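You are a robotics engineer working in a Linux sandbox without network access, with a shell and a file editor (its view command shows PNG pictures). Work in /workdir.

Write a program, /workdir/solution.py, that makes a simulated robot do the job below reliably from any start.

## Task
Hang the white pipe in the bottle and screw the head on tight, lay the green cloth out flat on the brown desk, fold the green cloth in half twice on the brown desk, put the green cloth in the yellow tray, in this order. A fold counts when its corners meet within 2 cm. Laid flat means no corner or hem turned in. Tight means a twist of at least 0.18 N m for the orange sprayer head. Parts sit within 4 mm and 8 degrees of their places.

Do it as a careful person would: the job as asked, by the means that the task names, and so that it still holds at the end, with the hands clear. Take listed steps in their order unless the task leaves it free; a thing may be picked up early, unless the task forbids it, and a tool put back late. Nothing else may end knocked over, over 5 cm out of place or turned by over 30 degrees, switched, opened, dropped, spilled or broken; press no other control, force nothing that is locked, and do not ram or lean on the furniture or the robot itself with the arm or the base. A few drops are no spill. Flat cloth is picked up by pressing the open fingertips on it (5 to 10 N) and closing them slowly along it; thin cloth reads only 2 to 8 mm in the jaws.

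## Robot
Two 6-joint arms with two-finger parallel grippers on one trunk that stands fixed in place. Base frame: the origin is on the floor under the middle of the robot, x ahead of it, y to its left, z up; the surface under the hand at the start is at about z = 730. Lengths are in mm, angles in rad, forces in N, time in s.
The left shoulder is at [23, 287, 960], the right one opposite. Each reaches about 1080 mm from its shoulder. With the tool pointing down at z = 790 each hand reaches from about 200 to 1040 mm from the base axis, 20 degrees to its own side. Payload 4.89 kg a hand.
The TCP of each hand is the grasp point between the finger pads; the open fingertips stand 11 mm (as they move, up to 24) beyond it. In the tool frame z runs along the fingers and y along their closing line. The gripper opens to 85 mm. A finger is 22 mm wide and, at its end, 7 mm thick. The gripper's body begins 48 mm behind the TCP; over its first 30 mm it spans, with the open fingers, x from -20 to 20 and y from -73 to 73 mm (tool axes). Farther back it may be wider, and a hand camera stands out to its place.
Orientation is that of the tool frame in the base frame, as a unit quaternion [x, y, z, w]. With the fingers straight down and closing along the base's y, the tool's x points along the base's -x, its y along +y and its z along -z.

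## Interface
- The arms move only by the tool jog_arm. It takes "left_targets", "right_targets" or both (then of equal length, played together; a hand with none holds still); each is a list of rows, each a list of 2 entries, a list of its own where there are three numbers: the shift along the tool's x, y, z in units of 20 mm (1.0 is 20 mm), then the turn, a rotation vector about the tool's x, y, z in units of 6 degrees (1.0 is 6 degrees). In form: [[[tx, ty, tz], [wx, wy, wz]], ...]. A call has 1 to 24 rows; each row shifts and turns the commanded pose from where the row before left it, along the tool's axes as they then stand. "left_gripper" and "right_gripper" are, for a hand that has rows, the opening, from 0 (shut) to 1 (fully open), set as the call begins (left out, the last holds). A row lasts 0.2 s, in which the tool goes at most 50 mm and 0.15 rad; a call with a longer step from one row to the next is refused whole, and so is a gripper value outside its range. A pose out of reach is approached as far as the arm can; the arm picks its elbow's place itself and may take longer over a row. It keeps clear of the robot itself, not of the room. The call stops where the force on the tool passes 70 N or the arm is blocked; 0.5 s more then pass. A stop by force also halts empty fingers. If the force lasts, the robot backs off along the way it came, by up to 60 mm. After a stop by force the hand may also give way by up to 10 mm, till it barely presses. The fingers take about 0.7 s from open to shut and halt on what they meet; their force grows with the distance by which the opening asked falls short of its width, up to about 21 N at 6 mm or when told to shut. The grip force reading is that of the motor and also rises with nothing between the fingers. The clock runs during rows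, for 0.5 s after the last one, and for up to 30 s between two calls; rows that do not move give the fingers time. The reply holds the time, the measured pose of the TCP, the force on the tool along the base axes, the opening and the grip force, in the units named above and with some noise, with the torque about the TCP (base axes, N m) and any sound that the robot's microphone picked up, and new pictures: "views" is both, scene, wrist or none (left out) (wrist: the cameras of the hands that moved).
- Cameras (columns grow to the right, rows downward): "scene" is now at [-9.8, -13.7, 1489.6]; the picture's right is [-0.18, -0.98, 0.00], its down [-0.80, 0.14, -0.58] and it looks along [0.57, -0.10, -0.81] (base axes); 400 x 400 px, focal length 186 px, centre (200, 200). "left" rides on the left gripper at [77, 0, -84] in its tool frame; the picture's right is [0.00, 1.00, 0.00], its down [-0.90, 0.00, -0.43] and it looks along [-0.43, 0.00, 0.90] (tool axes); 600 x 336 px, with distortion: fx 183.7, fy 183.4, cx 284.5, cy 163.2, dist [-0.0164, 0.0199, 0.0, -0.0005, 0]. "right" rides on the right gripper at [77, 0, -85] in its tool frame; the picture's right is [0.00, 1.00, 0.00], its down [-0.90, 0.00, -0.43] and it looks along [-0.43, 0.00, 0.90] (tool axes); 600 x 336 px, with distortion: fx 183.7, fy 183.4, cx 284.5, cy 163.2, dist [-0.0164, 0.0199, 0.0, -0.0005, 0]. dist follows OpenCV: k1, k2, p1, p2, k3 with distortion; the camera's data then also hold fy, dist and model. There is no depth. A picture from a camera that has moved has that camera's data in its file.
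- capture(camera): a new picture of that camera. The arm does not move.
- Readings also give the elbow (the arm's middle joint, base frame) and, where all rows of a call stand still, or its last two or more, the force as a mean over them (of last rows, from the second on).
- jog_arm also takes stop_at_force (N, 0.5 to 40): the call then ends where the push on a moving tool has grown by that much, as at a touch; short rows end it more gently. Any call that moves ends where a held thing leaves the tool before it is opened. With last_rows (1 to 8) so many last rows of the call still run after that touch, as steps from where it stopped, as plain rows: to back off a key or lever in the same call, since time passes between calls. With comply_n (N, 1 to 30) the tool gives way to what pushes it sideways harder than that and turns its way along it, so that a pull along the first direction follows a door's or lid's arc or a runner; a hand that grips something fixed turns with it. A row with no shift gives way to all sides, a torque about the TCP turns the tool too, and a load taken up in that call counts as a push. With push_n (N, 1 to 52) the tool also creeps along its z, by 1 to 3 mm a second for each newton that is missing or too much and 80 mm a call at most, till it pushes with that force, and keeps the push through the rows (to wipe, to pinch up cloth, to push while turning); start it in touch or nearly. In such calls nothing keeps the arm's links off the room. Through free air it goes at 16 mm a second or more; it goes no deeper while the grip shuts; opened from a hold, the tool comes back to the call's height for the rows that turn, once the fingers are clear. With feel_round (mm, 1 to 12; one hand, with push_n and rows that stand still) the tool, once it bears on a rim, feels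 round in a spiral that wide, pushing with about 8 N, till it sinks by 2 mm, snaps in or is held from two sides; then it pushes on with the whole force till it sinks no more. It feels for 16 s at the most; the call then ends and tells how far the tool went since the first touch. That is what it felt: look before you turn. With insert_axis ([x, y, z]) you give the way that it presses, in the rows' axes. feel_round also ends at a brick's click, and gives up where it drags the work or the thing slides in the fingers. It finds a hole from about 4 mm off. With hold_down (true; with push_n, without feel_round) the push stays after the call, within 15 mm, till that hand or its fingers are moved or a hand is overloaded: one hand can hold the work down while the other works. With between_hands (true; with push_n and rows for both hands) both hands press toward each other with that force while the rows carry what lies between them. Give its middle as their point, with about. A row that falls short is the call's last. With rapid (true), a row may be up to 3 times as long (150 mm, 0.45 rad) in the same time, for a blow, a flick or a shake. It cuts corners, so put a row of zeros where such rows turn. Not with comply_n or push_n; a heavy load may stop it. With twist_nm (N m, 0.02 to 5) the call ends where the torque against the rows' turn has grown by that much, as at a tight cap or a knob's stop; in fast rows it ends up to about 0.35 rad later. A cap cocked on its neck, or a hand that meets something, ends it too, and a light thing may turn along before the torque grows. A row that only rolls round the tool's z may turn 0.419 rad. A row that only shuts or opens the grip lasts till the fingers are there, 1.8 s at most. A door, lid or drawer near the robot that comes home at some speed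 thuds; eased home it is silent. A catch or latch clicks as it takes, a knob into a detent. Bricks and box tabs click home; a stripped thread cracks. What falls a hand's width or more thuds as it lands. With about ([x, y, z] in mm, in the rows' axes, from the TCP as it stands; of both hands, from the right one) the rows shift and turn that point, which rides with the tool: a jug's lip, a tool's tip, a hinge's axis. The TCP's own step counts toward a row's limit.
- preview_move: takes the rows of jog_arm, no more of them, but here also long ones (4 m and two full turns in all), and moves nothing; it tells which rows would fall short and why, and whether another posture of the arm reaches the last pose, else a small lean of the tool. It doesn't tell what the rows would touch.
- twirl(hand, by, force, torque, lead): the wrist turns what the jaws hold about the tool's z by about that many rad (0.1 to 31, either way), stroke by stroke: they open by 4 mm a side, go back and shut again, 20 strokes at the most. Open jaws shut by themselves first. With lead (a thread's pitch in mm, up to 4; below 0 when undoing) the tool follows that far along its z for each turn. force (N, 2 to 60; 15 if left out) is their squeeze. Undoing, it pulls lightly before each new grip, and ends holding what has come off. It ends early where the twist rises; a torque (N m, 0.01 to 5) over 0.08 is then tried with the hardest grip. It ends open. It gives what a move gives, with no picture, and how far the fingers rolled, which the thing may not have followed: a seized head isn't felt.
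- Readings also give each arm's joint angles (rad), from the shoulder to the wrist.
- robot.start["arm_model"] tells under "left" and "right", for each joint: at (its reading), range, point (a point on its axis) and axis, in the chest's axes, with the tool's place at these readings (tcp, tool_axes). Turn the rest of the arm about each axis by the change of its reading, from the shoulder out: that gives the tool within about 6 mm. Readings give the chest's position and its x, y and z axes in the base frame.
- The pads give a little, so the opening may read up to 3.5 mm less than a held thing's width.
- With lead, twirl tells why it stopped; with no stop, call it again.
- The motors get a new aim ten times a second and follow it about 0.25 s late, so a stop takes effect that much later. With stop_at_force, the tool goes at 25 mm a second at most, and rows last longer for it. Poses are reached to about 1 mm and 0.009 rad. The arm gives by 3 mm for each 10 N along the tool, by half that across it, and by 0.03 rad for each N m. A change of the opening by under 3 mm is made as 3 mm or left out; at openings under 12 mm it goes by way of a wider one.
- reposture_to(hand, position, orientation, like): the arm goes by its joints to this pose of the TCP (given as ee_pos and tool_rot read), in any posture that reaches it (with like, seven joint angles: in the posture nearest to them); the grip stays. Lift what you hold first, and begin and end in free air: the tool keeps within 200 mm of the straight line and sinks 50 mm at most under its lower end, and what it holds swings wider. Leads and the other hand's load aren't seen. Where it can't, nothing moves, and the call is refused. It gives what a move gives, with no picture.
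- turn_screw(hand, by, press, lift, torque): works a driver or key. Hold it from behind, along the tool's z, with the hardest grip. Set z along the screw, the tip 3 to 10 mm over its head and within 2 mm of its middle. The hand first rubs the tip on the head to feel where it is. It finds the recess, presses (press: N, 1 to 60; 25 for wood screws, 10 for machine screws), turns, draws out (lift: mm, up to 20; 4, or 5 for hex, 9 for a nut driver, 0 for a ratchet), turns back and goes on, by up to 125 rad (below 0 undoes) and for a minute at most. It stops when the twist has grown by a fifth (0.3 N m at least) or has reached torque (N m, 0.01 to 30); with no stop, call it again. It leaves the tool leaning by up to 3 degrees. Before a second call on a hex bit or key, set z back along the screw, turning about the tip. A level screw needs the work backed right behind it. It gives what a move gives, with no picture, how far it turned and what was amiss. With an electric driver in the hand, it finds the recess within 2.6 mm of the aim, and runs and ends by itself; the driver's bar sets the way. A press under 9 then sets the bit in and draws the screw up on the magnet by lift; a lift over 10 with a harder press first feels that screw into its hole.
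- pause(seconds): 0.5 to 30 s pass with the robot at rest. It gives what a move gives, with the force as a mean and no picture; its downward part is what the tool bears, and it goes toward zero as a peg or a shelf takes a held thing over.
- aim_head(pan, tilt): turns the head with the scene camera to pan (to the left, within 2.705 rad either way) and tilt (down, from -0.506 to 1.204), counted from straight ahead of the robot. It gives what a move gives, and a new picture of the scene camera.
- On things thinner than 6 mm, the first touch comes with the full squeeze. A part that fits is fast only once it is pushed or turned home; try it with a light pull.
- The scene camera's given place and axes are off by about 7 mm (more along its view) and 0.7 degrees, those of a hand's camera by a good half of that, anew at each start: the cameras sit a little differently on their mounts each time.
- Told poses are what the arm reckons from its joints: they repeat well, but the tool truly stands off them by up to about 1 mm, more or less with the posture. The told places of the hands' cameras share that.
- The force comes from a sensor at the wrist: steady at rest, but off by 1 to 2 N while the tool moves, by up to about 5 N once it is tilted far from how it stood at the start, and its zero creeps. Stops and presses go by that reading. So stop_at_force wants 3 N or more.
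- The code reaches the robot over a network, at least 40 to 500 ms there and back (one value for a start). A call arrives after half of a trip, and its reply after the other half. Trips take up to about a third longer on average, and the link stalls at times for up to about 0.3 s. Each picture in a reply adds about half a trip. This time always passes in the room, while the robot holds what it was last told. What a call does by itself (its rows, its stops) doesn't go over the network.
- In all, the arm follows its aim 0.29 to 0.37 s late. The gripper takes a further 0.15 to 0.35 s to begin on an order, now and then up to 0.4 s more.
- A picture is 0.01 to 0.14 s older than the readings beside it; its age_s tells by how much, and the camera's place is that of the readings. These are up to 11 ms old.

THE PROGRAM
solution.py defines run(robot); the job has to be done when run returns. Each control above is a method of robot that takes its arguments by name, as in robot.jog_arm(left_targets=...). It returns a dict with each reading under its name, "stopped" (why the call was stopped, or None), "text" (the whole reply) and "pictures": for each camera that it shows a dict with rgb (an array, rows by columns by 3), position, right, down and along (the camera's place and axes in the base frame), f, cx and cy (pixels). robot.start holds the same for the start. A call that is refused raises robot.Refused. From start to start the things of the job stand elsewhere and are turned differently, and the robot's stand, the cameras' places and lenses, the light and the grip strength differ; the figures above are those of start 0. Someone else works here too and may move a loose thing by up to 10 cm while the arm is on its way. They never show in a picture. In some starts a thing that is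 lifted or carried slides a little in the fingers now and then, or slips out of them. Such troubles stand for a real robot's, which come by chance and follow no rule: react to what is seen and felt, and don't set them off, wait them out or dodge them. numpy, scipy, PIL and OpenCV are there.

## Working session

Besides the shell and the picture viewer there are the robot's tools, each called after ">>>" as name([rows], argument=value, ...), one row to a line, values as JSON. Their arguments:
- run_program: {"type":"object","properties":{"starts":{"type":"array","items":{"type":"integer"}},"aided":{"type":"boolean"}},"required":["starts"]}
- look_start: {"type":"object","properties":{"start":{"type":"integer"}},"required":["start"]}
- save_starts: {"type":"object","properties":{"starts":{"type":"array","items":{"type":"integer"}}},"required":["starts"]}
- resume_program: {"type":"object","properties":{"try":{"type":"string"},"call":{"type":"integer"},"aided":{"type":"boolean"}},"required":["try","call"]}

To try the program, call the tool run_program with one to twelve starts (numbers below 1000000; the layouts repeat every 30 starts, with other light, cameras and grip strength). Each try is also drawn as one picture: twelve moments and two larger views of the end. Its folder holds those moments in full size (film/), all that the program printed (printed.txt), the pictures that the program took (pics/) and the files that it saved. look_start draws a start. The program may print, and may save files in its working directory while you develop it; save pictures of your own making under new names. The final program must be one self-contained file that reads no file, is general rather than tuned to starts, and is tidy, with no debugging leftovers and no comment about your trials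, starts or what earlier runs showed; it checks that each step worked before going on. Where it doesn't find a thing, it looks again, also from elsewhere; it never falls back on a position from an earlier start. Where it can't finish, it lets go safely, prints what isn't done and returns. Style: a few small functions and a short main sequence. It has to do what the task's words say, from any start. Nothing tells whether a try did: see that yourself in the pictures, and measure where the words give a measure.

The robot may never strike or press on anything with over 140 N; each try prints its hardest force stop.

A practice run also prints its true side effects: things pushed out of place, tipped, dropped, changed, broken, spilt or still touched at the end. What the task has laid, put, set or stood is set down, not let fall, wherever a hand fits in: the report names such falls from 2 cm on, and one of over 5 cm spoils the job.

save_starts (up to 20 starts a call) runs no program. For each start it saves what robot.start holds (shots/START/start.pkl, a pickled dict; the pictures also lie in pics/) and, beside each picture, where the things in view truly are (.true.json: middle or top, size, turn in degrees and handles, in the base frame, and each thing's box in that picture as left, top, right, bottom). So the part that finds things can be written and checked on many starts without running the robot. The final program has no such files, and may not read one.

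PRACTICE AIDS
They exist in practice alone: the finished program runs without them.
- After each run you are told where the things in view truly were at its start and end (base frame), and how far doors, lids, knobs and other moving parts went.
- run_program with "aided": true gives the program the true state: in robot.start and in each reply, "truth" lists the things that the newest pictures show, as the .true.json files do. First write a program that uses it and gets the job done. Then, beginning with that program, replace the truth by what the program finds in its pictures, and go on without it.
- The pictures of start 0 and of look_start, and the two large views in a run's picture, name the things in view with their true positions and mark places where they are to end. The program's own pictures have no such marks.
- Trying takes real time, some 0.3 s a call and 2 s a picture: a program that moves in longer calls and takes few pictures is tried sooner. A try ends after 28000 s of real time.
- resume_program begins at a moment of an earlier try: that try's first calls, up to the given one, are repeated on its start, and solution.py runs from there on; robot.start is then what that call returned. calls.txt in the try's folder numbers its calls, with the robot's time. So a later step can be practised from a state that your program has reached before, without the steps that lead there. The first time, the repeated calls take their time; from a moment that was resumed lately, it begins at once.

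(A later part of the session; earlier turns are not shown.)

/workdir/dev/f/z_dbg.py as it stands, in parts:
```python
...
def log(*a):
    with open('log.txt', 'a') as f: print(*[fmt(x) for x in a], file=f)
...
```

View /workdir/runs/050_start222/film.png

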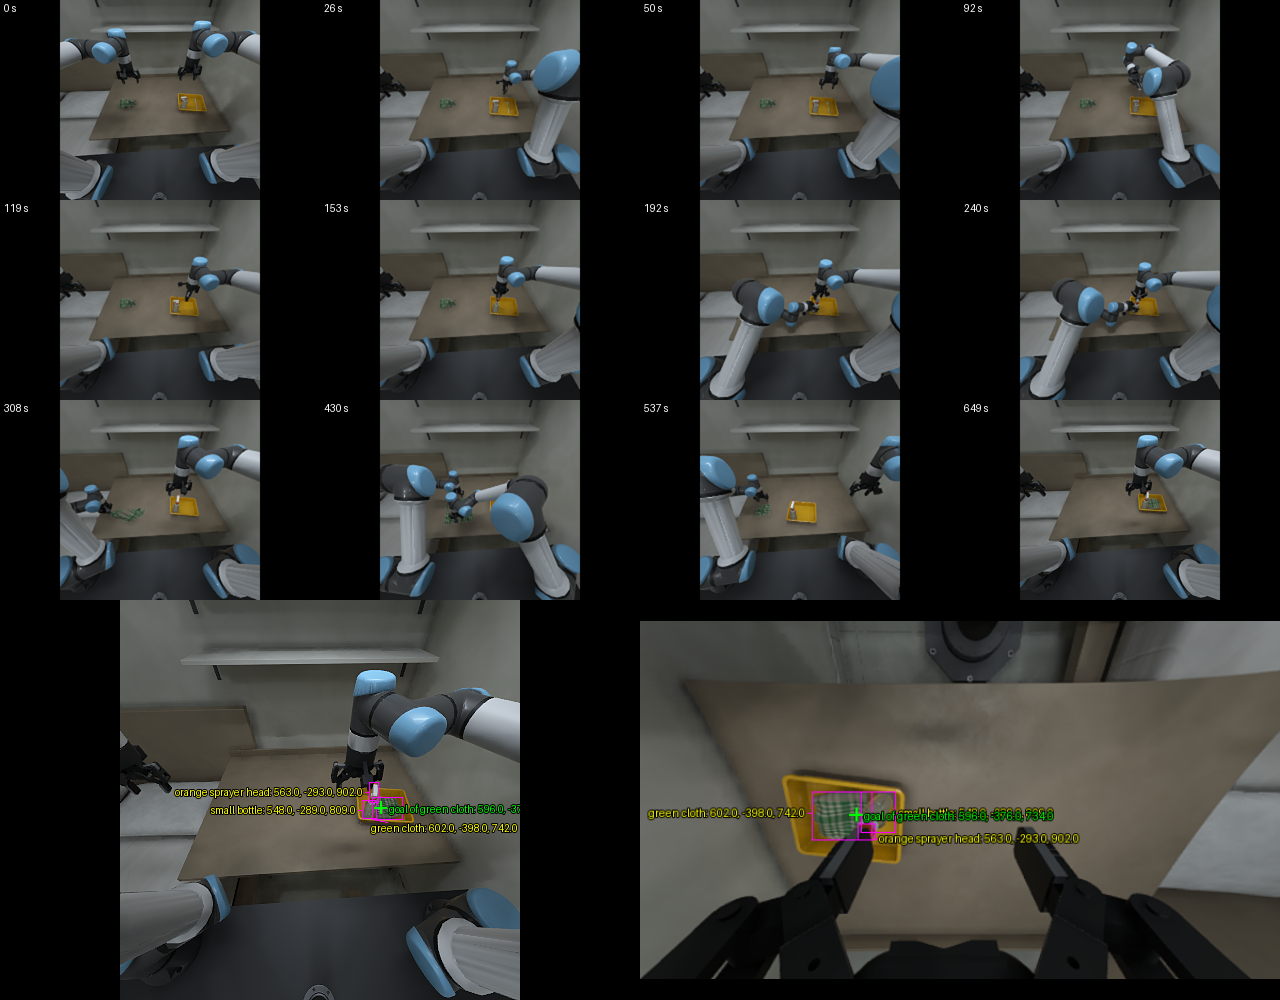

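```bash
cd /workdir/dev; cat > kt.py <<'E'
#!/usr/bin/env python3
"""kt.py run who starts: corners (x - mean x, y - edge, z - desk) after each call whose caller contains `who`"""
import sys,glob,re,json,numpy as np
EDGE={s:e for s,e in zip(range(30),[505,455,555,505,605,455,555,555,555,555,605,605,555,455,605,605,505,505,605,455,555,555,555,605,555,505,555,455,505,605])}
for r in sorted(glob.glob(f'/workdir/runs/{sys.argv[1]}_start*'), key=lambda r: int(r.split('start')[1])):
    s=r.split('start')[1]
    if len(sys.argv)>3 and s not in sys.argv[3].split(','): continue
    e=EDGE[int(s)%30]; last=''; print('==',s,'edge',e)
    for l in open(r+'/log.txt'):
        if l.startswith('#'): last=l
        m=re.search(r'cloth (\[\[.*?\]\]) ([\d.]+)',l)
        if m and l.strip().startswith('=') and re.search(sys.argv[2],last):
            K=np.array(json.loads(m.group(1)),float); h=re.search(r' l (\[[^\]]*\]) (F\[.*?\]) \S+ (w\S+)',last)
            p=np.array(json.loads(h.group(1))) if h else np.zeros(3); x0=K[:,0].mean()
            print('  ',last.split()[0],last.split()[2][:18].ljust(18),'  '.join('%4d%4d%4d|'%(k[0]-x0,k[1]-e,k[2]-730) for k in K),'hand %d %d %d'%(p[0]-x0,p[1]-e,p[2]-730), *(h.groups()[1:] if h else ()))
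E
python3 kt.py 050 'shove<|clamp<put_in_tray| put_in_tray' 222,223,224,226,228,229,230,231,233 | grep -v touch_down
```

```text
== 222 edge 555
   #262 shove<corners_over   -2 -70   7|     3 -71   1|     0 -73  13|    -2 -75   8| hand 92 -208 12 F[0, -1, 2] w80.5
   #263 shove<corners_over    0  32   5|     3  26  -5|     0  28  11|    -3  27   6| hand 6 -137 12 F[-1, -1, 0] w80.5
   #264 shove<corners_over    0  32   5|     3  26  -5|     0  27  11|    -3  27   6| hand 2 -144 15 F[0, 1, -1] w79.9
   #272 grip<clamp<put_in_    0  30  14|     3  25  11|     0  26  15|    -4  26  14| hand 2 26 13 F[4, -3, 1] w4.0
   #273 put_in_tray<put_aw    0-127 402|     2-125 399|     1-128 400|    -3-129 400| hand 2 -126 401 F[0, 0, -1] w4.0
   #274 put_in_tray<put_aw   -1-594 447|    -1-595 445|     1-594 446|     1-597 446| hand 0 -593 446 F[0, 1, -1] w4.0
   #275 put_in_tray<put_aw   -1-677 447|     0-679 445|     0-677 446|     1-680 446| hand 0 -677 446 F[0, 1, -1] w4.0
   #277 put_in_tray<put_aw   -1-704 199|    -1-706 197|     1-704 198|     1-707 198| hand 0 -704 198 F[0, 0, -1] w4.0
   #278 put_in_tray<put_aw   -1-608  45|    -1-610  44|     0-608  43|     1-611  44| hand 0 -607 44 F[0, 0, -1] w4.0
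   #279 unclamp<put_in_tra    0-605  46|    -3-607  44|     1-602  44|     1-608  45| hand -4 -608 53 F[0, 0, -1] w23.9
   #280 withdraw<unclamp<p    1-595  11|    -7-596  14|     3-588   7|     3-597  10| hand -3 -594 118 F[0, 0, -1] w23.9
== 223 edge 455
   #272 shove<corners_over    1 -56   3|     3 -60   1|     1 -67   9|    -5 -64   8| hand 87 -201 12 F[1, -2, 2] w80.4
   #273 shove<corners_over    3  32 -18|     3  20 -24|    -1  30   7|    -5  35   0| hand 10 -131 12 F[-1, -2, 4] w80.4
   #274 shove<corners_over    3  32 -17|     3  21 -24|    -1  29   7|    -5  35   0| hand 6 -137 15 F[0, 0, 0] w80.0
   #275 shove<corners_over    3  32 -17|     3  20 -24|    -1  29   7|    -5  35   0| hand 6 -138 75 F[0, 0, 0] w80.0
   #281 clamp<put_in_tray<    6  20 -17|     4  17 -24|    -3  29  10|    -7  35   9| hand -2 27 13 F[-1, -1, 0] w54.3
   #282 grip<clamp<put_in_    7  16   8|     6   0   2|    -6  28  16|    -8  33  16| hand -4 26 13 F[-1, -2, 3] w4.8
   #283 put_in_tray<put_aw    5-122 387|     0-123 372|    -2-127 403|    -3-125 409| hand 0 -124 402 F[0, -1, 0] w4.4
   #284 put_in_tray<put_aw   -4-571 431|     0-577 416|     3-576 447|     1-578 453| hand 1 -576 446 F[0, 0, 0] w4.4
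   #286 put_in_tray<put_aw   -4-599 183|    -1-607 168|     3-604 199|     2-606 205| hand 2 -605 198 F[0, 0, 0] w4.4
   #287 put_in_tray<put_aw   -5-506  30|    -5-516  17|     5-509  44|     5-510  51| hand 4 -509 44 F[0, 0, 2] w4.4
   #288 unclamp<put_in_tra   -4-502  49|   -14-521  34|     9-504  47|    10-504  52| hand 2 -509 53 F[1, -1, 0] w24.3
   #289 withdraw<unclamp<p    0-489  18|   -19-512  27|     8-486   5|    11-489   8| hand 0 -495 119 F[1, -1, 0] w24.3
== 224 edge 605
   #282 shove<corners_over    0 -55   8|     0 -58   1|     1 -60  11|    -1 -56  11| hand 81 -201 12 F[1, -2, 2] w80.8
   #283 shove<corners_over    0  32   1|     0  26  -9|     0  26   9|     0  32   9| hand 4 -136 12 F[0, -3, 3] w80.8
   #284 shove<corners_over    0  32   1|     0  27  -8|     0  26  10|     0  31   9| hand 0 -142 15 F[0, 0, 0] w80.4
   #292 grip<clamp<put_in_    0  30  15|     0  23  12|     0  26  16|     0  30  16| hand 4 27 13 F[-3, 0, -2] w4.3
   #293 put_in_tray<put_aw    1-126 405|    -1-126 399|     0-129 401|     0-128 405| hand 4 -126 402 F[1, 0, -1] w4.3
   #294 put_in_tray<put_aw    1-600 450|    -2-602 445|     1-603 446|     0-602 450| hand 2 -600 447 F[0, 0, 0] w4.3
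   #295 put_in_tray<put_aw    0-642 451|    -1-645 446|     0-645 448|     0-644 451| hand 1 -642 448 F[0, 0, 0] w4.3
   #296 left                  0-642 451|    -1-645 446|     1-645 448|     0-644 451| hand -433 -605 -730
   #297 put_in_tray<put_aw    1-613 200|    -2-615 195|     1-616 196|     0-615 200| hand 1 -612 197 F[0, 0, -1] w4.3
   #298 put_in_tray<put_aw    1-714  45|    -2-716  41|     0-717  41|     0-716  45| hand 1 -713 42 F[-1, -1, 0] w4.3
   #299 unclamp<put_in_tra    0-717  45|    -5-717  43|     2-719  41|     2-718  45| hand -3 -713 51 F[-1, 0, -1] w24.4
   #300 withdraw<unclamp<p    0-728  11|    -7-725  18|     4-727   5|     3-729   8| hand -2 -727 117 F[-1, -1, -1] w24.4
== 226 edge 505
   #252 shove<corners_over    8 -69   6|     6 -70   1|    -6 -76   9|    -7 -71   8| hand 75 -214 12 F[0, -3, 5] w80.4
   #253 shove<corners_over    9  25   1|     6  24  -5|    -8  25   8|    -7  31   7| hand -3 -135 13 F[0, 0, 0] w80.4
   #254 shove<corners_over    8  25   1|     6  24  -5|    -7  25   8|    -6  30   6| hand -7 -143 16 F[0, -1, 1] w80.0
   #262 grip<clamp<put_in_    8  23  12|     7  22  11|    -8  24  15|    -7  29  14| hand -3 27 13 F[1, 0, 6] w4.0
   #263 put_in_tray<put_aw    7-127 392|     5-127 394|    -6-133 398|    -5-130 403| hand -2 -130 400 F[0, 0, 0] w4.0
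   #264 put_in_tray<put_aw   -1-586 435|    -1-591 437|     2-601 441|     0-599 445| hand 1 -598 443 F[0, 0, 0] w4.0
   #265 left                  0-586 435|    -1-591 437|     2-601 441|     0-599 445| hand -437 -505 -730
   #266 put_in_tray<put_aw   -1-589 190|    -1-594 192|     2-604 196|     0-602 201| hand 1 -601 198 F[0, 0, 0] w4.0
   #267 put_in_tray<put_aw   -3-566  36|    -2-571  38|     2-581  41|     2-579  46| hand 2 -577 43 F[0, 1, 0] w4.0
   #268 unclamp<put_in_tra   -2-563  38|    -3-565  39|     3-578  42|     3-574  48| hand -3 -577 52 F[0, 1, -1] w24.0
   #269 withdraw<unclamp<p   -5-563   8|    -9-565  10|     6-579   5|     9-576   6| hand 5 -575 117 F[0, 1, -1] w24.0
== 228 edge 605
   #362 shove<corners_over   -1 -71   2|     4 -75   1|     0 -81   8|    -2 -80   3| hand 89 -214 13 F[0, -1, 0] w80.5
   #363 shove<corners_over    1  25  -3|     5  19  -3|    -1  17   6|    -4  19   0| hand 3 -144 13 F[-1, -1, 1] w80.5
   #364 shove<corners_over    1  25  -3|     5  19  -3|    -1  17   6|    -4  19   0| hand 0 -151 16 F[-1, 0, 0] w80.5
   #365 shove<corners_over    1  25  -3|     5  19  -3|    -2  17   6|    -4  19   0| hand 0 -150 76 F[0, -1, 0] w80.5
   #370 shove<corners_over    1  34  -6|     5  22 -14|    -2  26   3|    -4  27  -3| hand -2 -134 13 F[-2, -1, 2] w80.5
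   #371 shove<corners_over    1  34  -6|     5  22 -14|    -2  26   3|    -4  27  -3| hand -6 -141 16 F[0, -1, 0] w80.5
   #379 grip<clamp<put_in_    0  33  15|     9  16   8|    -3  26  16|    -6  28  16| hand -1 23 14 F[2, -1, 4] w4.9
   #380 put_in_tray<put_aw    1-127 409|     5-126 390|    -2-131 403|    -5-131 406| hand -1 -130 401 F[-1, -1, 0] w4.5
   #381 put_in_tray<put_aw   -2-610 451|    -5-613 432|     2-601 446|     4-600 448| hand 0 -605 444 F[0, -1, 0] w4.5
   #382 put_in_tray<put_aw   -4-736 452|    -9-736 433|     6-733 446|     8-734 449| hand 0 -734 445 F[-1, 0, 1] w4.5
   #384 put_in_tray<put_aw   -4-787 205|    -9-788 186|     6-784 198|     8-785 201| hand 1 -786 198 F[-1, -1, 1] w4.5
   #385 put_in_tray<put_aw   -4-608  51|    -9-615  32|     6-607  44|     8-607  47| hand 0 -609 44 F[0, -1, 3] w4.5
   #386 unclamp<put_in_tra   -5-603  54|    -8-613  44|     5-598  48|     7-602  50| hand 2 -608 52 F[0, 0, 0] w24.5
   #387 withdraw<unclamp<p   -4-576  12|    -8-594  22|     5-572   5|     7-578  15| hand -2 -584 117 F[0, -1, 0] w24.5
== 229 edge 455
   #263 shove<corners_over   -1 -63   2|     3 -66   1|     1 -71  10|    -3 -64  10| hand 81 -206 12 F[1, -1, 1] w80.4
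   #264 shove<corners_over    0  27 -10|     3  22 -13|    -1  23   7|    -2  32   7| hand 4 -134 12 F[-1, -2, 4] w80.4
   #265 shove<corners_over    0  27 -10|     3  22 -13|    -1  23   7|    -2  32   7| hand 1 -141 15 F[0, 0, 1] w80.4
   #273 grip<clamp<put_in_   -1  29  14|     6  11   6|    -2  23  14|    -3  30  15| hand 2 26 13 F[6, -5, -2] w4.4
   #274 put_in_tray<put_aw    0-127 406|     1-126 384|    -1-130 399|     0-128 406| hand 2 -126 401 F[0, -1, 0] w4.4
   #275 put_in_tray<put_aw   -1-566 450|    -3-568 428|     2-561 443|     2-563 450| hand -3 -566 445 F[0, 0, 0] w4.4
   #276 left                 -1-566 449|    -3-568 428|     2-561 442|     2-563 449| hand -557 -455 -730
   #277 put_in_tray<put_aw   -1-609 203|    -3-612 182|     3-604 196|     2-606 203| hand -3 -609 198 F[0, 0, 0] w4.4
   #278 put_in_tray<put_aw   -2-453  49|    -1-461  30|     3-450  42|     1-450  49| hand -3 -454 44 F[3, -2, 0] w4.4
   #279 unclamp<put_in_tra   -4-448  52|     2-463  39|     1-443  46|     0-443  51| hand 0 -454 53 F[2, -1, -1] w24.4
   #280 withdraw<unclamp<p   -5-427  15|     1-451  24|     2-423   5|     2-421   9| hand -9 -433 118 F[2, -1, -1] w24.4
== 230 edge 555
   #246 shove<corners_over    0 -50   3|     0 -53   1|     1 -58   8|    -2 -52   7| hand 82 -198 12 F[0, 0, 0] w80.4
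   #247 shove<corners_over    1  33 -20|     0  30 -19|     0  32  -3|    -1  39  -6| hand 4 -129 12 F[-2, -2, 2] w80.4
   #248 shove<corners_over    1  33 -20|     0  30 -19|     0  32  -3|    -1  39  -6| hand 0 -136 15 F[-1, 0, 0] w80.4
   #255 clamp<put_in_tray<    3  20 -20|     0  19 -27|    -1  33   4|    -2  40   2| hand -3 29 13 F[0, 1, 0] w54.3
   #256 grip<clamp<put_in_    7  15   7|     0   9 -18|    -2  32  16|    -3  39  16| hand -4 29 13 F[0, 0, 3] w3.9
   #257 put_in_tray<put_aw    5-123 384|    -7-103 377|     0-127 403|     2-125 409| hand -2 -126 401 F[-1, 0, -1] w3.6
   #258 put_in_tray<put_aw    0-604 428|    -4-581 264|     2-606 447|     1-607 454| hand 3 -609 445 F[-1, 0, 0] w3.6
   #259 put_in_tray<put_aw    1-670 429|   -10-650 264|     4-671 448|     4-673 454| hand 6 -675 445 F[-1, 0, 0] w3.6
   #260 left                  0-671 429|    -7-647 264|     4-672 447|     3-674 454| hand -454 -555 -730
   #261 put_in_tray<put_aw    9-697 181|   -33-670  36|    12-698 200|    12-700 207| hand 13 -701 198 F[-1, 0, 0] w3.6
   #262 put_in_tray<put_aw   24-602  29|   -92-632  31|    32-599  45|    34-600  52| hand 33 -603 44 F[-1, -1, 0] w3.6
   #263 unclamp<put_in_tra   20-604  46|   -96-632  31|    36-599  45|    38-602  51| hand 29 -603 52 F[-1, -1, 0] w23.7
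   #264 withdraw<unclamp<p   29-593  29|  -111-632  31|    40-586  12|    42-588  23| hand 35 -589 118 F[-1, 0, 0] w23.7
== 231 edge 555
   #281 shove<corners_over    0 -62   3|     5 -65   1|    -2 -65   7|    -2 -62   5| hand 76 -211 12 F[0, -2, 3] w80.5
   #282 shove<corners_over    1  30  -2|     4  25  -5|    -3  30   5|    -2  33   3| hand -1 -136 12 F[-1, -2, 3] w80.5
   #291 grip<clamp<put_in_    0  28  14|     4  23  11|    -3  29  16|    -2  31  16| hand 1 25 13 F[0, -2, 2] w4.5
   #292 put_in_tray<put_aw    0-129 402|     2-127 398|    -1-131 405|     0-130 406| hand 0 -129 401 F[0, 0, 0] w4.0
   #293 put_in_tray<put_aw    0-582 447|     1-581 442|     0-586 449|     0-584 450| hand 0 -583 445 F[0, 0, 1] w4.0
   #295 put_in_tray<put_aw    0-541 199|     0-540 195|     0-545 201|     0-544 203| hand 0 -542 198 F[0, 0, 0] w4.0
   #296 put_in_tray<put_aw    0-674  45|     0-671  42|     0-678  46|     0-677  48| hand 0 -674 44 F[-1, 0, 2] w4.0
   #297 unclamp<put_in_tra    0-679  47|    -1-676  44|     1-684  50|     0-683  50| hand -4 -674 52 F[0, 0, 0] w24.0
   #298 withdraw<unclamp<p   -3-696  10|    -6-689  14|     6-704   6|     2-703   8| hand -4 -693 118 F[0, 0, -1] w24.0
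== 233 edge 605
   #249 shove<corners_over    1 -61   5|     2 -63   1|    -1 -66   7|    -2 -64   6| hand 82 -206 12 F[1, -1, 1] w80.3
   #250 shove<corners_over    1  32  -2|     2  27 -11|    -1  28   2|    -1  30   0| hand 4 -136 12 F[-1, -3, 4] w80.8
   #251 shove<corners_over    1  32  -3|     2  27 -12|    -2  29   1|    -2  31   0| hand 0 -142 15 F[1, -1, 0] w80.3
   #259 grip<clamp<put_in_    1  30  14|     5  17   9|    -3  28  16|    -3  30  16| hand 3 25 13 F[3, -3, 6] w4.5
   #260 put_in_tray<put_aw    2-127 405|     1-126 391|    -2-131 404|    -1-129 405| hand 2 -128 399 F[0, -1, -1] w4.5
   #261 put_in_tray<put_aw    2-600 449|     3-599 435|    -3-597 447|    -2-597 448| hand 0 -600 443 F[0, 0, 0] w4.5
   #263 put_in_tray<put_aw    2-563 203|     3-561 189|    -3-560 201|    -2-559 202| hand 1 -562 197 F[1, -1, 0] w4.5
   #264 put_in_tray<put_aw    1-691  50|     5-686  37|    -3-687  47|    -3-687  48| hand 1 -688 43 F[1, 0, 1] w4.5
   #265 unclamp<put_in_tra    0-694  51|    10-682  42|    -6-692  48|    -4-691  49| hand 3 -689 52 F[1, 0, 0] w24.3
   #266 withdraw<unclamp<p    0-713  10|    13-700  22|    -6-713   5|    -5-711   7| hand 2 -705 118 F[1, 0, 0] w24.3
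```

```bash
cd /workdir/dev; python3 kt.py 050 'clamp<fold_across|let_go<fold_l' 232,223,226,230,224; N=-1 python3 v.py 050 6 put_in_tray - 190 400 50 260 1.05
```

```text
== 223 edge 455
   #217 let_go<fold_length   -5-292   2|    -2-290   1|     5  12 -12|     1  21   0| hand 118 5 29 F[0, 0, 0] w35.1
   #218 let_go<fold_length   -5-292   2|    -2-290   1|     5  12 -12|     1  21   0| hand 118 5 119 F[0, 0, 0] w35.1
   #226 grip<clamp<fold_ac   -7-292   2|    -4-290   1|     7  20  -2|     4  22   0| hand 70 26 13 F[-1, 0, 1] w2.5
   #229 unclamp<fold_acros   -7-293   2|    -3-291   1|     6-290  21|     4-298  15| hand 68 -285 44 F[-1, -2, -1] w24.3
   #230 withdraw<unclamp<f   -6-292   3|    -2-291   1|     6-293   9|     2-299   8| hand 69 -327 100 F[-1, 0, 0] w24.3
== 224 edge 605
   #245 let_go<fold_length   -2-294   9|     0-292   1|     4  21  -9|    -1  21  -4| hand 117 4 29 F[0, 0, 0] w34.9
   #246 let_go<fold_length   -2-294   9|     0-292   1|     4  21  -9|    -1  21  -4| hand 117 4 119 F[1, 1, -2] w34.9
   #254 grip<clamp<fold_ac   -3-294   9|     0-292   1|     4  24  -1|    -1  21  -2| hand 70 25 12 F[-6, 1, -4] w2.8
   #257 unclamp<fold_acros   -3-294   7|    -1-292   1|     4-292  16|     0-294  16| hand 69 -285 41 F[1, -1, -1] w23.7
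   #258 withdraw<unclamp<f   -2-293   8|     0-292   1|     3-293  12|    -1-294  11| hand 70 -326 97 F[1, 0, -1] w23.7
== 226 edge 505
   #215 let_go<fold_length   -1-291   8|     0-292   1|     1  15 -13|     0  23  -1| hand 118 5 29 F[-1, -1, 0] w35.6
   #216 let_go<fold_length   -1-291   8|     0-292   1|     1  15 -13|     0  23  -2| hand 118 5 119 F[0, 0, 0] w35.6
   #224 grip<clamp<fold_ac   -5-290   8|    -4-292   1|     7  23  -4|     2  24   0| hand 68 26 13 F[1, 2, 3] w2.8
   #227 unclamp<fold_acros   -5-289   7|    -3-291   1|     5-301  20|     2-306  14| hand 66 -289 42 F[-3, 0, 0] w23.6
   #228 withdraw<unclamp<f   -3-289   6|    -1-291   1|     4-304  10|     0-306   9| hand 66 -330 98 F[-2, 1, -1] w23.6
== 230 edge 555
   #209 let_go<fold_length   -3-293   2|    -1-292   1|     3  23  -3|     0  22   0| hand 116 7 28 F[0, 0, 0] w35.1
   #210 let_go<fold_length   -3-293   2|    -1-292   1|     3  22  -3|     0  22   0| hand 116 7 118 F[-1, -1, 0] w35.1
   #218 grip<clamp<fold_ac   -7-293   2|    -4-292   1|     8  24   2|     3  22   1| hand 67 27 12 F[0, 0, 0] w2.7
   #221 unclamp<fold_acros   -4-292   3|    -2-291   1|     7-290  13|     0-294  13| hand 62 -283 42 F[-1, 0, 0] w23.7
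   #222 withdraw<unclamp<f   -3-292   3|     0-291   1|     5-290   8|    -1-294   7| hand 63 -325 97 F[-1, 0, 0] w23.7
== 232 edge 555
   #209 let_go<fold_length   -1-294   2|     2-292   1|     0  18 -10|     0  21  -1| hand 118 5 28 F[0, 0, 0] w34.8
   #210 let_go<fold_length   -1-294   2|     2-292   1|     0  18 -10|     0  20  -2| hand 118 5 118 F[0, 1, -1] w34.8
   #218 grip<clamp<fold_ac   -2-294   2|     1-292   1|     1  22  -1|     0  21   0| hand 73 26 14 F[0, 0, 1] w11.6
```

View /workdir/tmp/m.png

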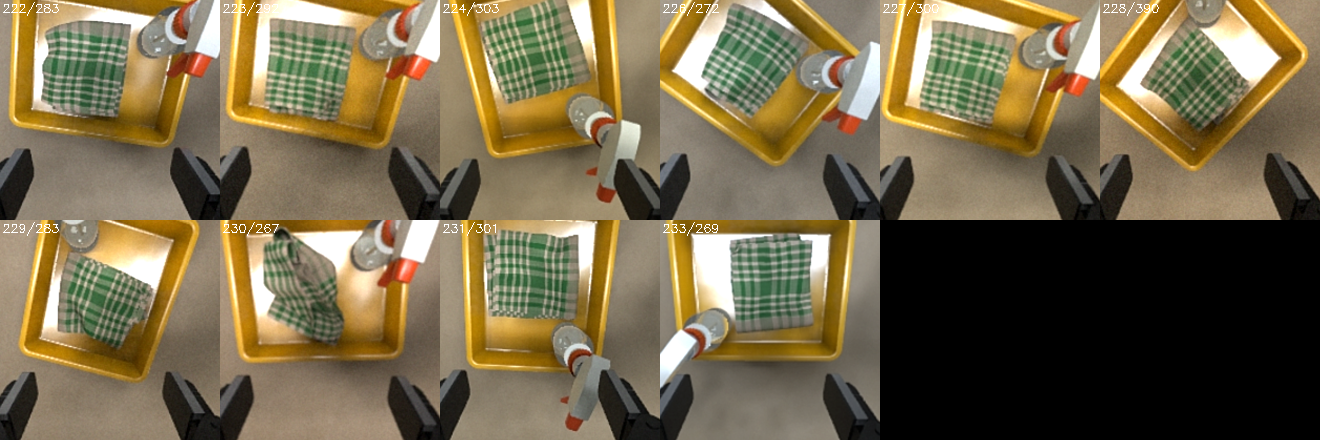

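```bash
cd /workdir/dev; N=6 python3 v.py 050 6 'survey<take_tip,survey<find' 224,225,228,231 180 400 30 250 1.0; grep -A22 -m1 'touch_down<drag<take_tip' /workdir/runs/050_start225/log.txt | cut -c1-200;  grep -A12 -m1 'touch_down<drag<take_tip' /workdir/runs/050_start224/log.txt | cut -c1-200
```

```text
#135 t261 touch_down<drag<take_tip {'left_gripper': 0.0} l [663.2, 442.8, 776.3] F[0, -1, 0] Tz0.00 w0.0 g21
#136 t264 touch_down<drag<take_tip {'stop_at_force': 4} l [662.7, 443.0, 756.2] F[-1, 0, 1] Tz0.00 w0.0 g21 stopped in row 8 (left hand): the force on the tool changed by as much as was asked; the com
      = cloth [[699, 347, 740], [696, 268, 737], [588, 325, 822], [729, 418, 732]] 0.19 top 822
#137 t266 drag<take_tip<unfurl {'push_n': 4} l [660.1, 517.7, 755.9] F[0, -2, 6] Tz0.01 w0.0 g21
      = cloth [[728, 352, 731], [667, 294, 752], [611, 367, 809], [725, 484, 732]] 0.24 top 809
#138 t267 drag<take_tip<unfurl  l [659.2, 517.7, 844.5] F[-1, 0, 0] Tz0.00 w0.0 g22
      = cloth [[728, 352, 731], [667, 294, 752], [611, 367, 809], [725, 485, 732]] 0.24 top 809
#139 t268 survey<take_tip<unfurl {'left_gripper': 1.0} l [720.6, 486.0, 892.4] F[-2, 0, 0] Tz-0.01 w84.8 g0
#140 capture left survey<take_tip<unfurl
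! unclean
#141 t273 touch_down<drag<take_tip {'left_gripper': 0.0} l [654.7, 508.8, 776.7] F[0, 0, 1] Tz0.01 w0.0 g23
#142 t275 touch_down<drag<take_tip {'stop_at_force': 4} l [654.7, 508.7, 756.4] F[0, 0, 2] Tz-0.01 w0.0 g23 stopped in row 8 (left hand): the force on the tool changed by as much as was asked; the com
      = cloth [[728, 352, 731], [667, 295, 753], [614, 369, 810], [725, 485, 732]] 0.24 top 810
#143 t277 drag<take_tip<unfurl {'push_n': 4} l [649.2, 568.3, 756.2] F[0, -2, 4] Tz0.00 w0.0 g23
      = cloth [[738, 385, 731], [654, 345, 733], [608, 421, 801], [719, 543, 732]] 0.27 top 801
#144 t278 drag<take_tip<unfurl  l [649.6, 568.7, 844.7] F[0, 0, -1] Tz-0.01 w0.0 g23
      = cloth [[738, 385, 731], [654, 345, 733], [610, 419, 801], [719, 544, 732]] 0.27 top 801
#145 t280 survey<take_tip<unfurl {'left_gripper': 1.0} l [711.0, 551.0, 892.3] F[0, 0, -1] Tz0.01 w85.2 g0
#146 capture left survey<take_tip<unfurl
! unclean
#147 t284 touch_down<pinch<take_tip {'left_gripper': 0.59} l [650.2, 566.0, 777.1] F[0, 0, 0] Tz0.01 w50.0 g0
      = cloth [[738, 385, 731], [653, 345, 733], [610, 419, 801], [719, 544, 732]] 0.27 top 801
#148 t286 touch_down<pinch<take_tip {'stop_at_force': 4} l [650.2, 566.1, 756.9] F[-1, 0, 2] Tz-0.01 w50.0 g1 stopped in row 8 (left hand): the force on the tool changed by as much as was asked; the c
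#137 t299 touch_down<drag<take_tip {'left_gripper': 0.0} l [689.5, 444.6, 777.2] F[0, 0, -1] Tz0.03 w0.0 g19
      = cloth [[664, 322, 731], [677, 253, 740], [669, 350, 776], [696, 434, 731]] 0.23 top 802
#138 t302 touch_down<drag<take_tip {'stop_at_force': 4} l [689.6, 445.9, 756.2] F[0, -1, 1] Tz0.02 w0.0 g19 stopped in row 8 (left hand): the force on the tool changed by as much as was asked; the com
      = cloth [[664, 322, 731], [678, 253, 740], [670, 349, 776], [694, 442, 730]] 0.23 top 802
#139 t304 drag<take_tip<unfurl {'push_n': 4} l [725.7, 510.9, 756.1] F[0, -1, 5] Tz0.01 w0.0 g19
      = cloth [[665, 322, 731], [642, 257, 741], [751, 400, 737], [730, 507, 730]] 0.33 top 780
#140 t305 drag<take_tip<unfurl  l [725.6, 510.7, 843.9] F[0, 0, -1] Tz0.01 w0.0 g18
      = cloth [[666, 322, 731], [628, 256, 733], [751, 400, 737], [731, 507, 731]] 0.34 top 778
#141 t307 survey<take_tip<unfurl {'left_gripper': 1.0} l [769.3, 483.3, 892.5] F[-1, -1, -1] Tz-0.01 w85.3 g0
#142 capture left survey<take_tip<unfurl
! unclean
#143 t312 touch_down<drag<take_tip {'left_gripper': 0.0} l [717.4, 503.7, 776.9] F[1, 1, 0] Tz0.01 w0.0 g19
#144 t314 touch_down<drag<take_tip {'stop_at_force': 4} l [717.8, 503.8, 756.5] F[0, 0, 1] Tz0.03 w0.0 g19 stopped in row 8 (left hand): the force on the tool changed by as much as was asked; the comm
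```

View /workdir/tmp/m.png

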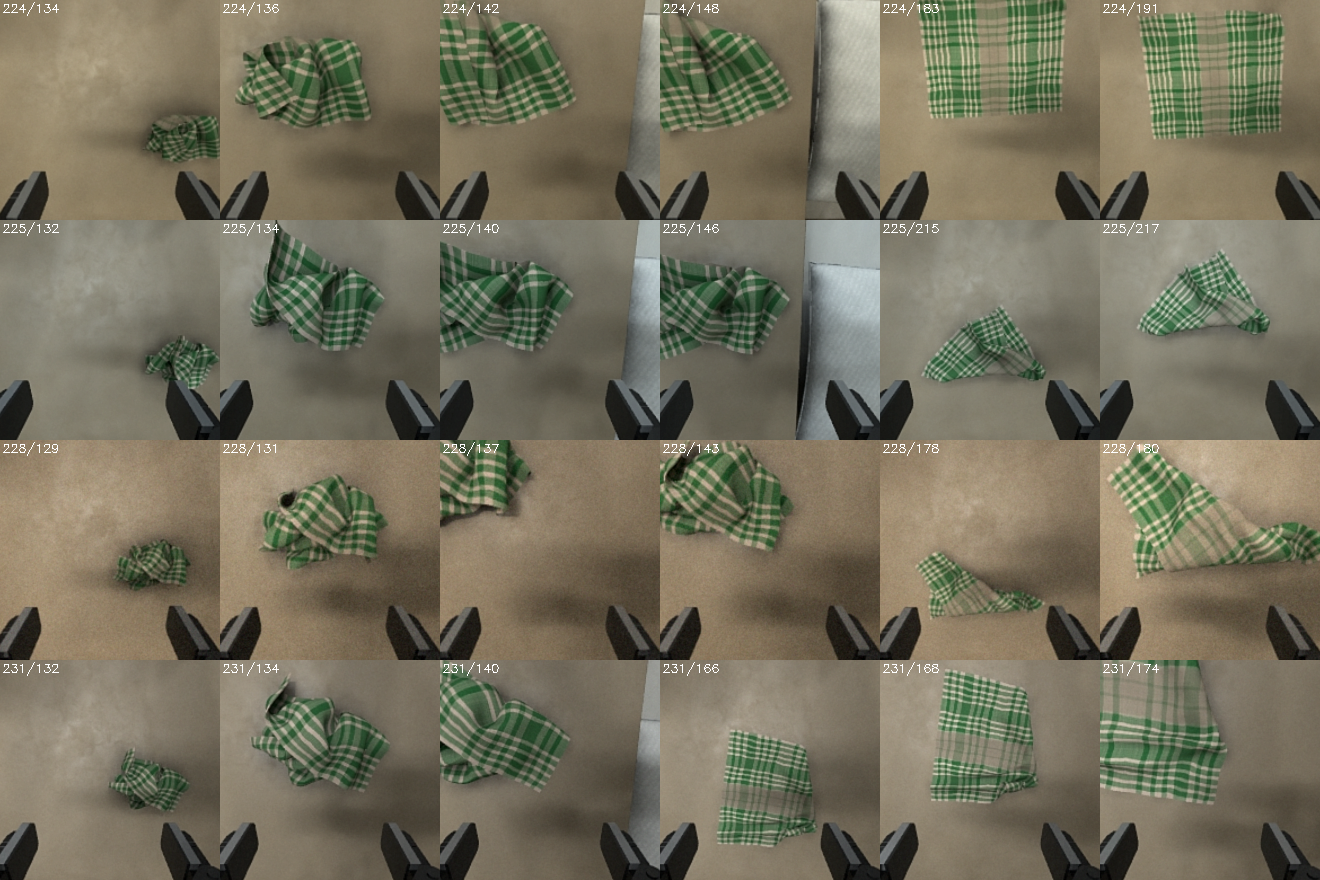

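```bash
cd /workdir/dev; wc -l f/*.py; cat f/a_rig.py
```

```text
  215 f/a_rig.py
  312 f/b_see.py
  301 f/c_bottle.py
  437 f/d_cloth.py
   62 f/e_main.py
   11 f/x_reach.py
   87 f/z_dbg.py
 1425 total
"""Puts the spray bottle together, then lays the cloth flat, folds it twice and puts it in the tray."""
from collections import namedtuple
from itertools import combinations

import cv2
import numpy as np
from scipy import ndimage
from scipy.spatial.transform import Rotation as Rot

X, Y, UP = np.eye(3)
HANDS = ("left", "right")
SIDE = {"left": 1, "right": -1}
STILL = [[0, 0, 0], [0, 0, 0]]
CAMERA_AT = np.array([77.0, 0.0, -84.5])
CAMERA_PITCH = 0.444
FINGERTIP = 25.0
DESK = 730.0
TOUCH = DESK + FINGERTIP


class Trouble(Exception):
    """A step that could not be done."""


# ---- Geometry

def unit(v):
    v = np.asarray(v, float)
    return v / max(np.linalg.norm(v), 1e-9)


def dist(a, b):
    return float(np.linalg.norm(np.subtract(a, b)))


def way(angle):
    return np.array([np.cos(angle), np.sin(angle), 0.0])


def bearing(v):
    return float(np.arctan2(v[1], v[0]))


def normal(direction):
    return np.cross(UP, direction)


def wrap(angle):
    return (angle + np.pi) % (2 * np.pi) - np.pi


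def at(p, z):
    return np.array([p[0], p[1], z], float)


def turn(rotvec):
    return Rot.from_rotvec(rotvec).as_matrix()


def lattice(*axes):
    return np.stack(np.meshgrid(*axes, indexing="ij"), -1).reshape(-1, len(axes))


def tool_down(heading, lean=(0, 0, 0)):
    """Fingers down, camera towards `heading`; the wrist then leans over by the level vector `lean` (rad)."""
    return turn(np.cross(UP, lean)) @ np.column_stack([way(heading), -way(heading + np.pi / 2), -UP])


def heading_and_lean(R):
    """The inverse of tool_down."""
    back = -R[:, 2]
    lean = unit(back * [1, 1, 0]) * np.arccos(np.clip(back[2], -1, 1))
    return bearing(turn(-np.cross(UP, lean)) @ R[:, 0]), lean


def across(direction, prefer=np.pi):
    """Fingers down, the jaws closing along a level direction, the camera near the heading `prefer`."""
    heading = bearing(direction) + np.pi / 2
    return tool_down(min((heading, heading + np.pi), key=lambda h: abs(wrap(h - prefer))))


def turned(R, was, becomes):
    return turn(UP * wrap(bearing(becomes) - bearing(was))) @ R


def tip_pose(tip, R):
    return tip - FINGERTIP * R[:, 2], R


def camera_pose(eye, heading, pitch=0.0):
    """The tool pose that puts its camera at `eye`, looking `pitch` away from straight down."""
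    R = tool_down(heading, way(heading) * (pitch - CAMERA_PITCH))
    return np.asarray(eye, float) - R @ CAMERA_AT, R


# ---- Moving

BASE = {hand: np.array([60.0, 420.0 * SIDE[hand], 960.0]) for hand in HANDS}
PARK = {"left": (np.array([430, 480, 1100]), tool_down(np.pi)), "right": (np.array([400, -140, 1100]), tool_down(np.pi))}
Posture = namedtuple("Posture", "stretch bend roll")


def posture(hand, p, R):
    """How far the arm stretches for a tool pose, and its last two joint angles."""
    wrist = p - 242 * R[:, 2] - BASE[hand]
    sideways = normal(way(bearing(wrist) + SIDE[hand] * np.arcsin(min(134 / np.hypot(*wrist[:2]), 1))))
    link = unit(np.cross(R[:, 2], sideways))
    return Posture(dist(wrist + 127 * SIDE[hand] * sideways, 100 * link), np.arccos(np.clip(R[:, 2] @ sideways, -1, 1)),
                   np.arctan2(np.cross(-link, R[:, 0]) @ R[:, 2], -link @ R[:, 0]))


def reachable(hand, p, R):
    stretch, bend, roll = posture(hand, p, R)
    return 230 < stretch < 800 and 0.3 < bend < np.pi - 0.3 and abs(roll) < 2.95


def rolled(hand, p, R, lowest=-2.97, highest=2.97):
    """R turned about the fingers until the wrist's roll lies between two angles."""
    roll = posture(hand, p, R).roll
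    return R @ turn(UP * (np.clip(roll, lowest, highest) - roll))


def glide(hand, start, end, n):
    """n poses from start to end, rolling the way that keeps the wrist inside its range."""
    (p0, R0), (p1, R1) = start, end
    (h0, lean0), (h1, lean1) = heading_and_lean(R0), heading_and_lean(R1)
    roll = posture(hand, p0, R0).roll - posture(hand, p1, R1).roll
    h1 = h0 + roll + wrap(h1 - h0 - roll)
    return [(p0 + (p1 - p0) * s, tool_down(h0 + (h1 - h0) * s, lean0 + (lean1 - lean0) * s))
            for s in np.arange(1, n + 1) / n]


def to_rows(poses):
    return [[(R0.T @ (p1 - p0) / 20).tolist(), (Rot.from_matrix(R0.T @ R1).as_rotvec(degrees=True) / 6).tolist()]
            for (p0, R0), (p1, R1) in zip(poses, poses[1:])]


class Rig:
    """The robot with its newest readings, moved by poses in the base frame."""

    def __init__(self, robot):
        self.robot, self.now = robot, robot.start
        self.camera_shift = {h: camera_error(View(robot.start["pictures"][h]), *self.pose(h)) for h in HANDS}

    def pose(self, hand):
        return np.array(self.now[hand + "_ee_pos"]), Rot.from_quat(self.now[hand + "_tool_rot"]).as_matrix()

    def place(self, hand):
        return self.pose(hand)[0]

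    def width(self, hand):
        return self.now[hand + "_width"]

    def jog(self, rows, grip=None, **options):
        """Plays {hand: rows} with the jaws opened to `grip` mm; tells whether the rows ran to their end."""
        if grip is not None:
            options.update({hand + "_gripper": grip / 85 for hand in rows})
        for first in range(0, max(map(len, rows.values())), 24):
            self.now = self.robot.jog_arm(**{h + "_targets": r[first:first + 24] for h, r in rows.items()}, **options)
            if self.now["stopped"]:
                return False
        return True

    def travel(self, routes, step=40, **options):
        """Moves the hands together through {hand: [(position, rotation or None), ...]}, `step` mm a row."""
        poses = {hand: [self.pose(hand)] for hand in routes}
        for goals in zip(*routes.values()):
            legs, n = {}, 1
            for hand, (p, R) in zip(routes, goals):
                start = poses[hand][-1]
                legs[hand] = start, (np.asarray(p, float), rolled(hand, p, start[1] if R is None else R))
                shift, spin = 12 * np.linalg.norm(to_rows([start] + glide(hand, *legs[hand], 12)), axis=2).max(axis=0)
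                n = max(n, int(np.ceil(max(shift * 20 / step, spin / 1.35))))
            for hand in routes:
                poses[hand] += glide(hand, *legs[hand], n)
        return self.jog({hand: to_rows(poses[hand]) for hand in routes}, **options)

    def go(self, hand, p, R=None, **options):
        return self.travel({hand: [(p, R)]}, **options)

    def settle(self, hand, p, R, grip=None):
        """Goes to a pose and takes out what is left of the error."""
        self.go(hand, p, R, grip=grip)
        self.go(hand, p, R)

    def shift(self, hands, by, **options):
        return self.travel({h: [(self.place(h) + by, None)] for h in hands}, **options)

    def withdraw(self, hand, mm, **options):
        self.shift([hand], -mm * self.pose(hand)[1][:, 2], **options)

    def park(self, hand):
        if dist(self.place(hand), PARK[hand][0]) > 10:
            self.go(hand, *PARK[hand])

    def grip(self, hand, mm, rows=2):
        self.jog({hand: [STILL] * rows}, mm)
        return self.width(hand)

    def let_go(self, hands, opening=50):
        self.jog({h: [STILL] * 2 for h in hands}, opening)
        self.shift(hands, 90 * UP)

    def look(self, hand):
        p, R = self.pose(hand)
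        view = View(self.robot.capture(camera=hand)["pictures"][hand], R @ self.camera_shift[hand])
        for part in gripper_parts(self.width(hand)):
            view.hide(p + part @ R.T)
        return view

    def look_from(self, hand, eye, heading=np.pi, pitch=0.25):
        self.go(hand, *camera_pose(eye, heading, pitch), grip=85)
        return self.look(hand)
```

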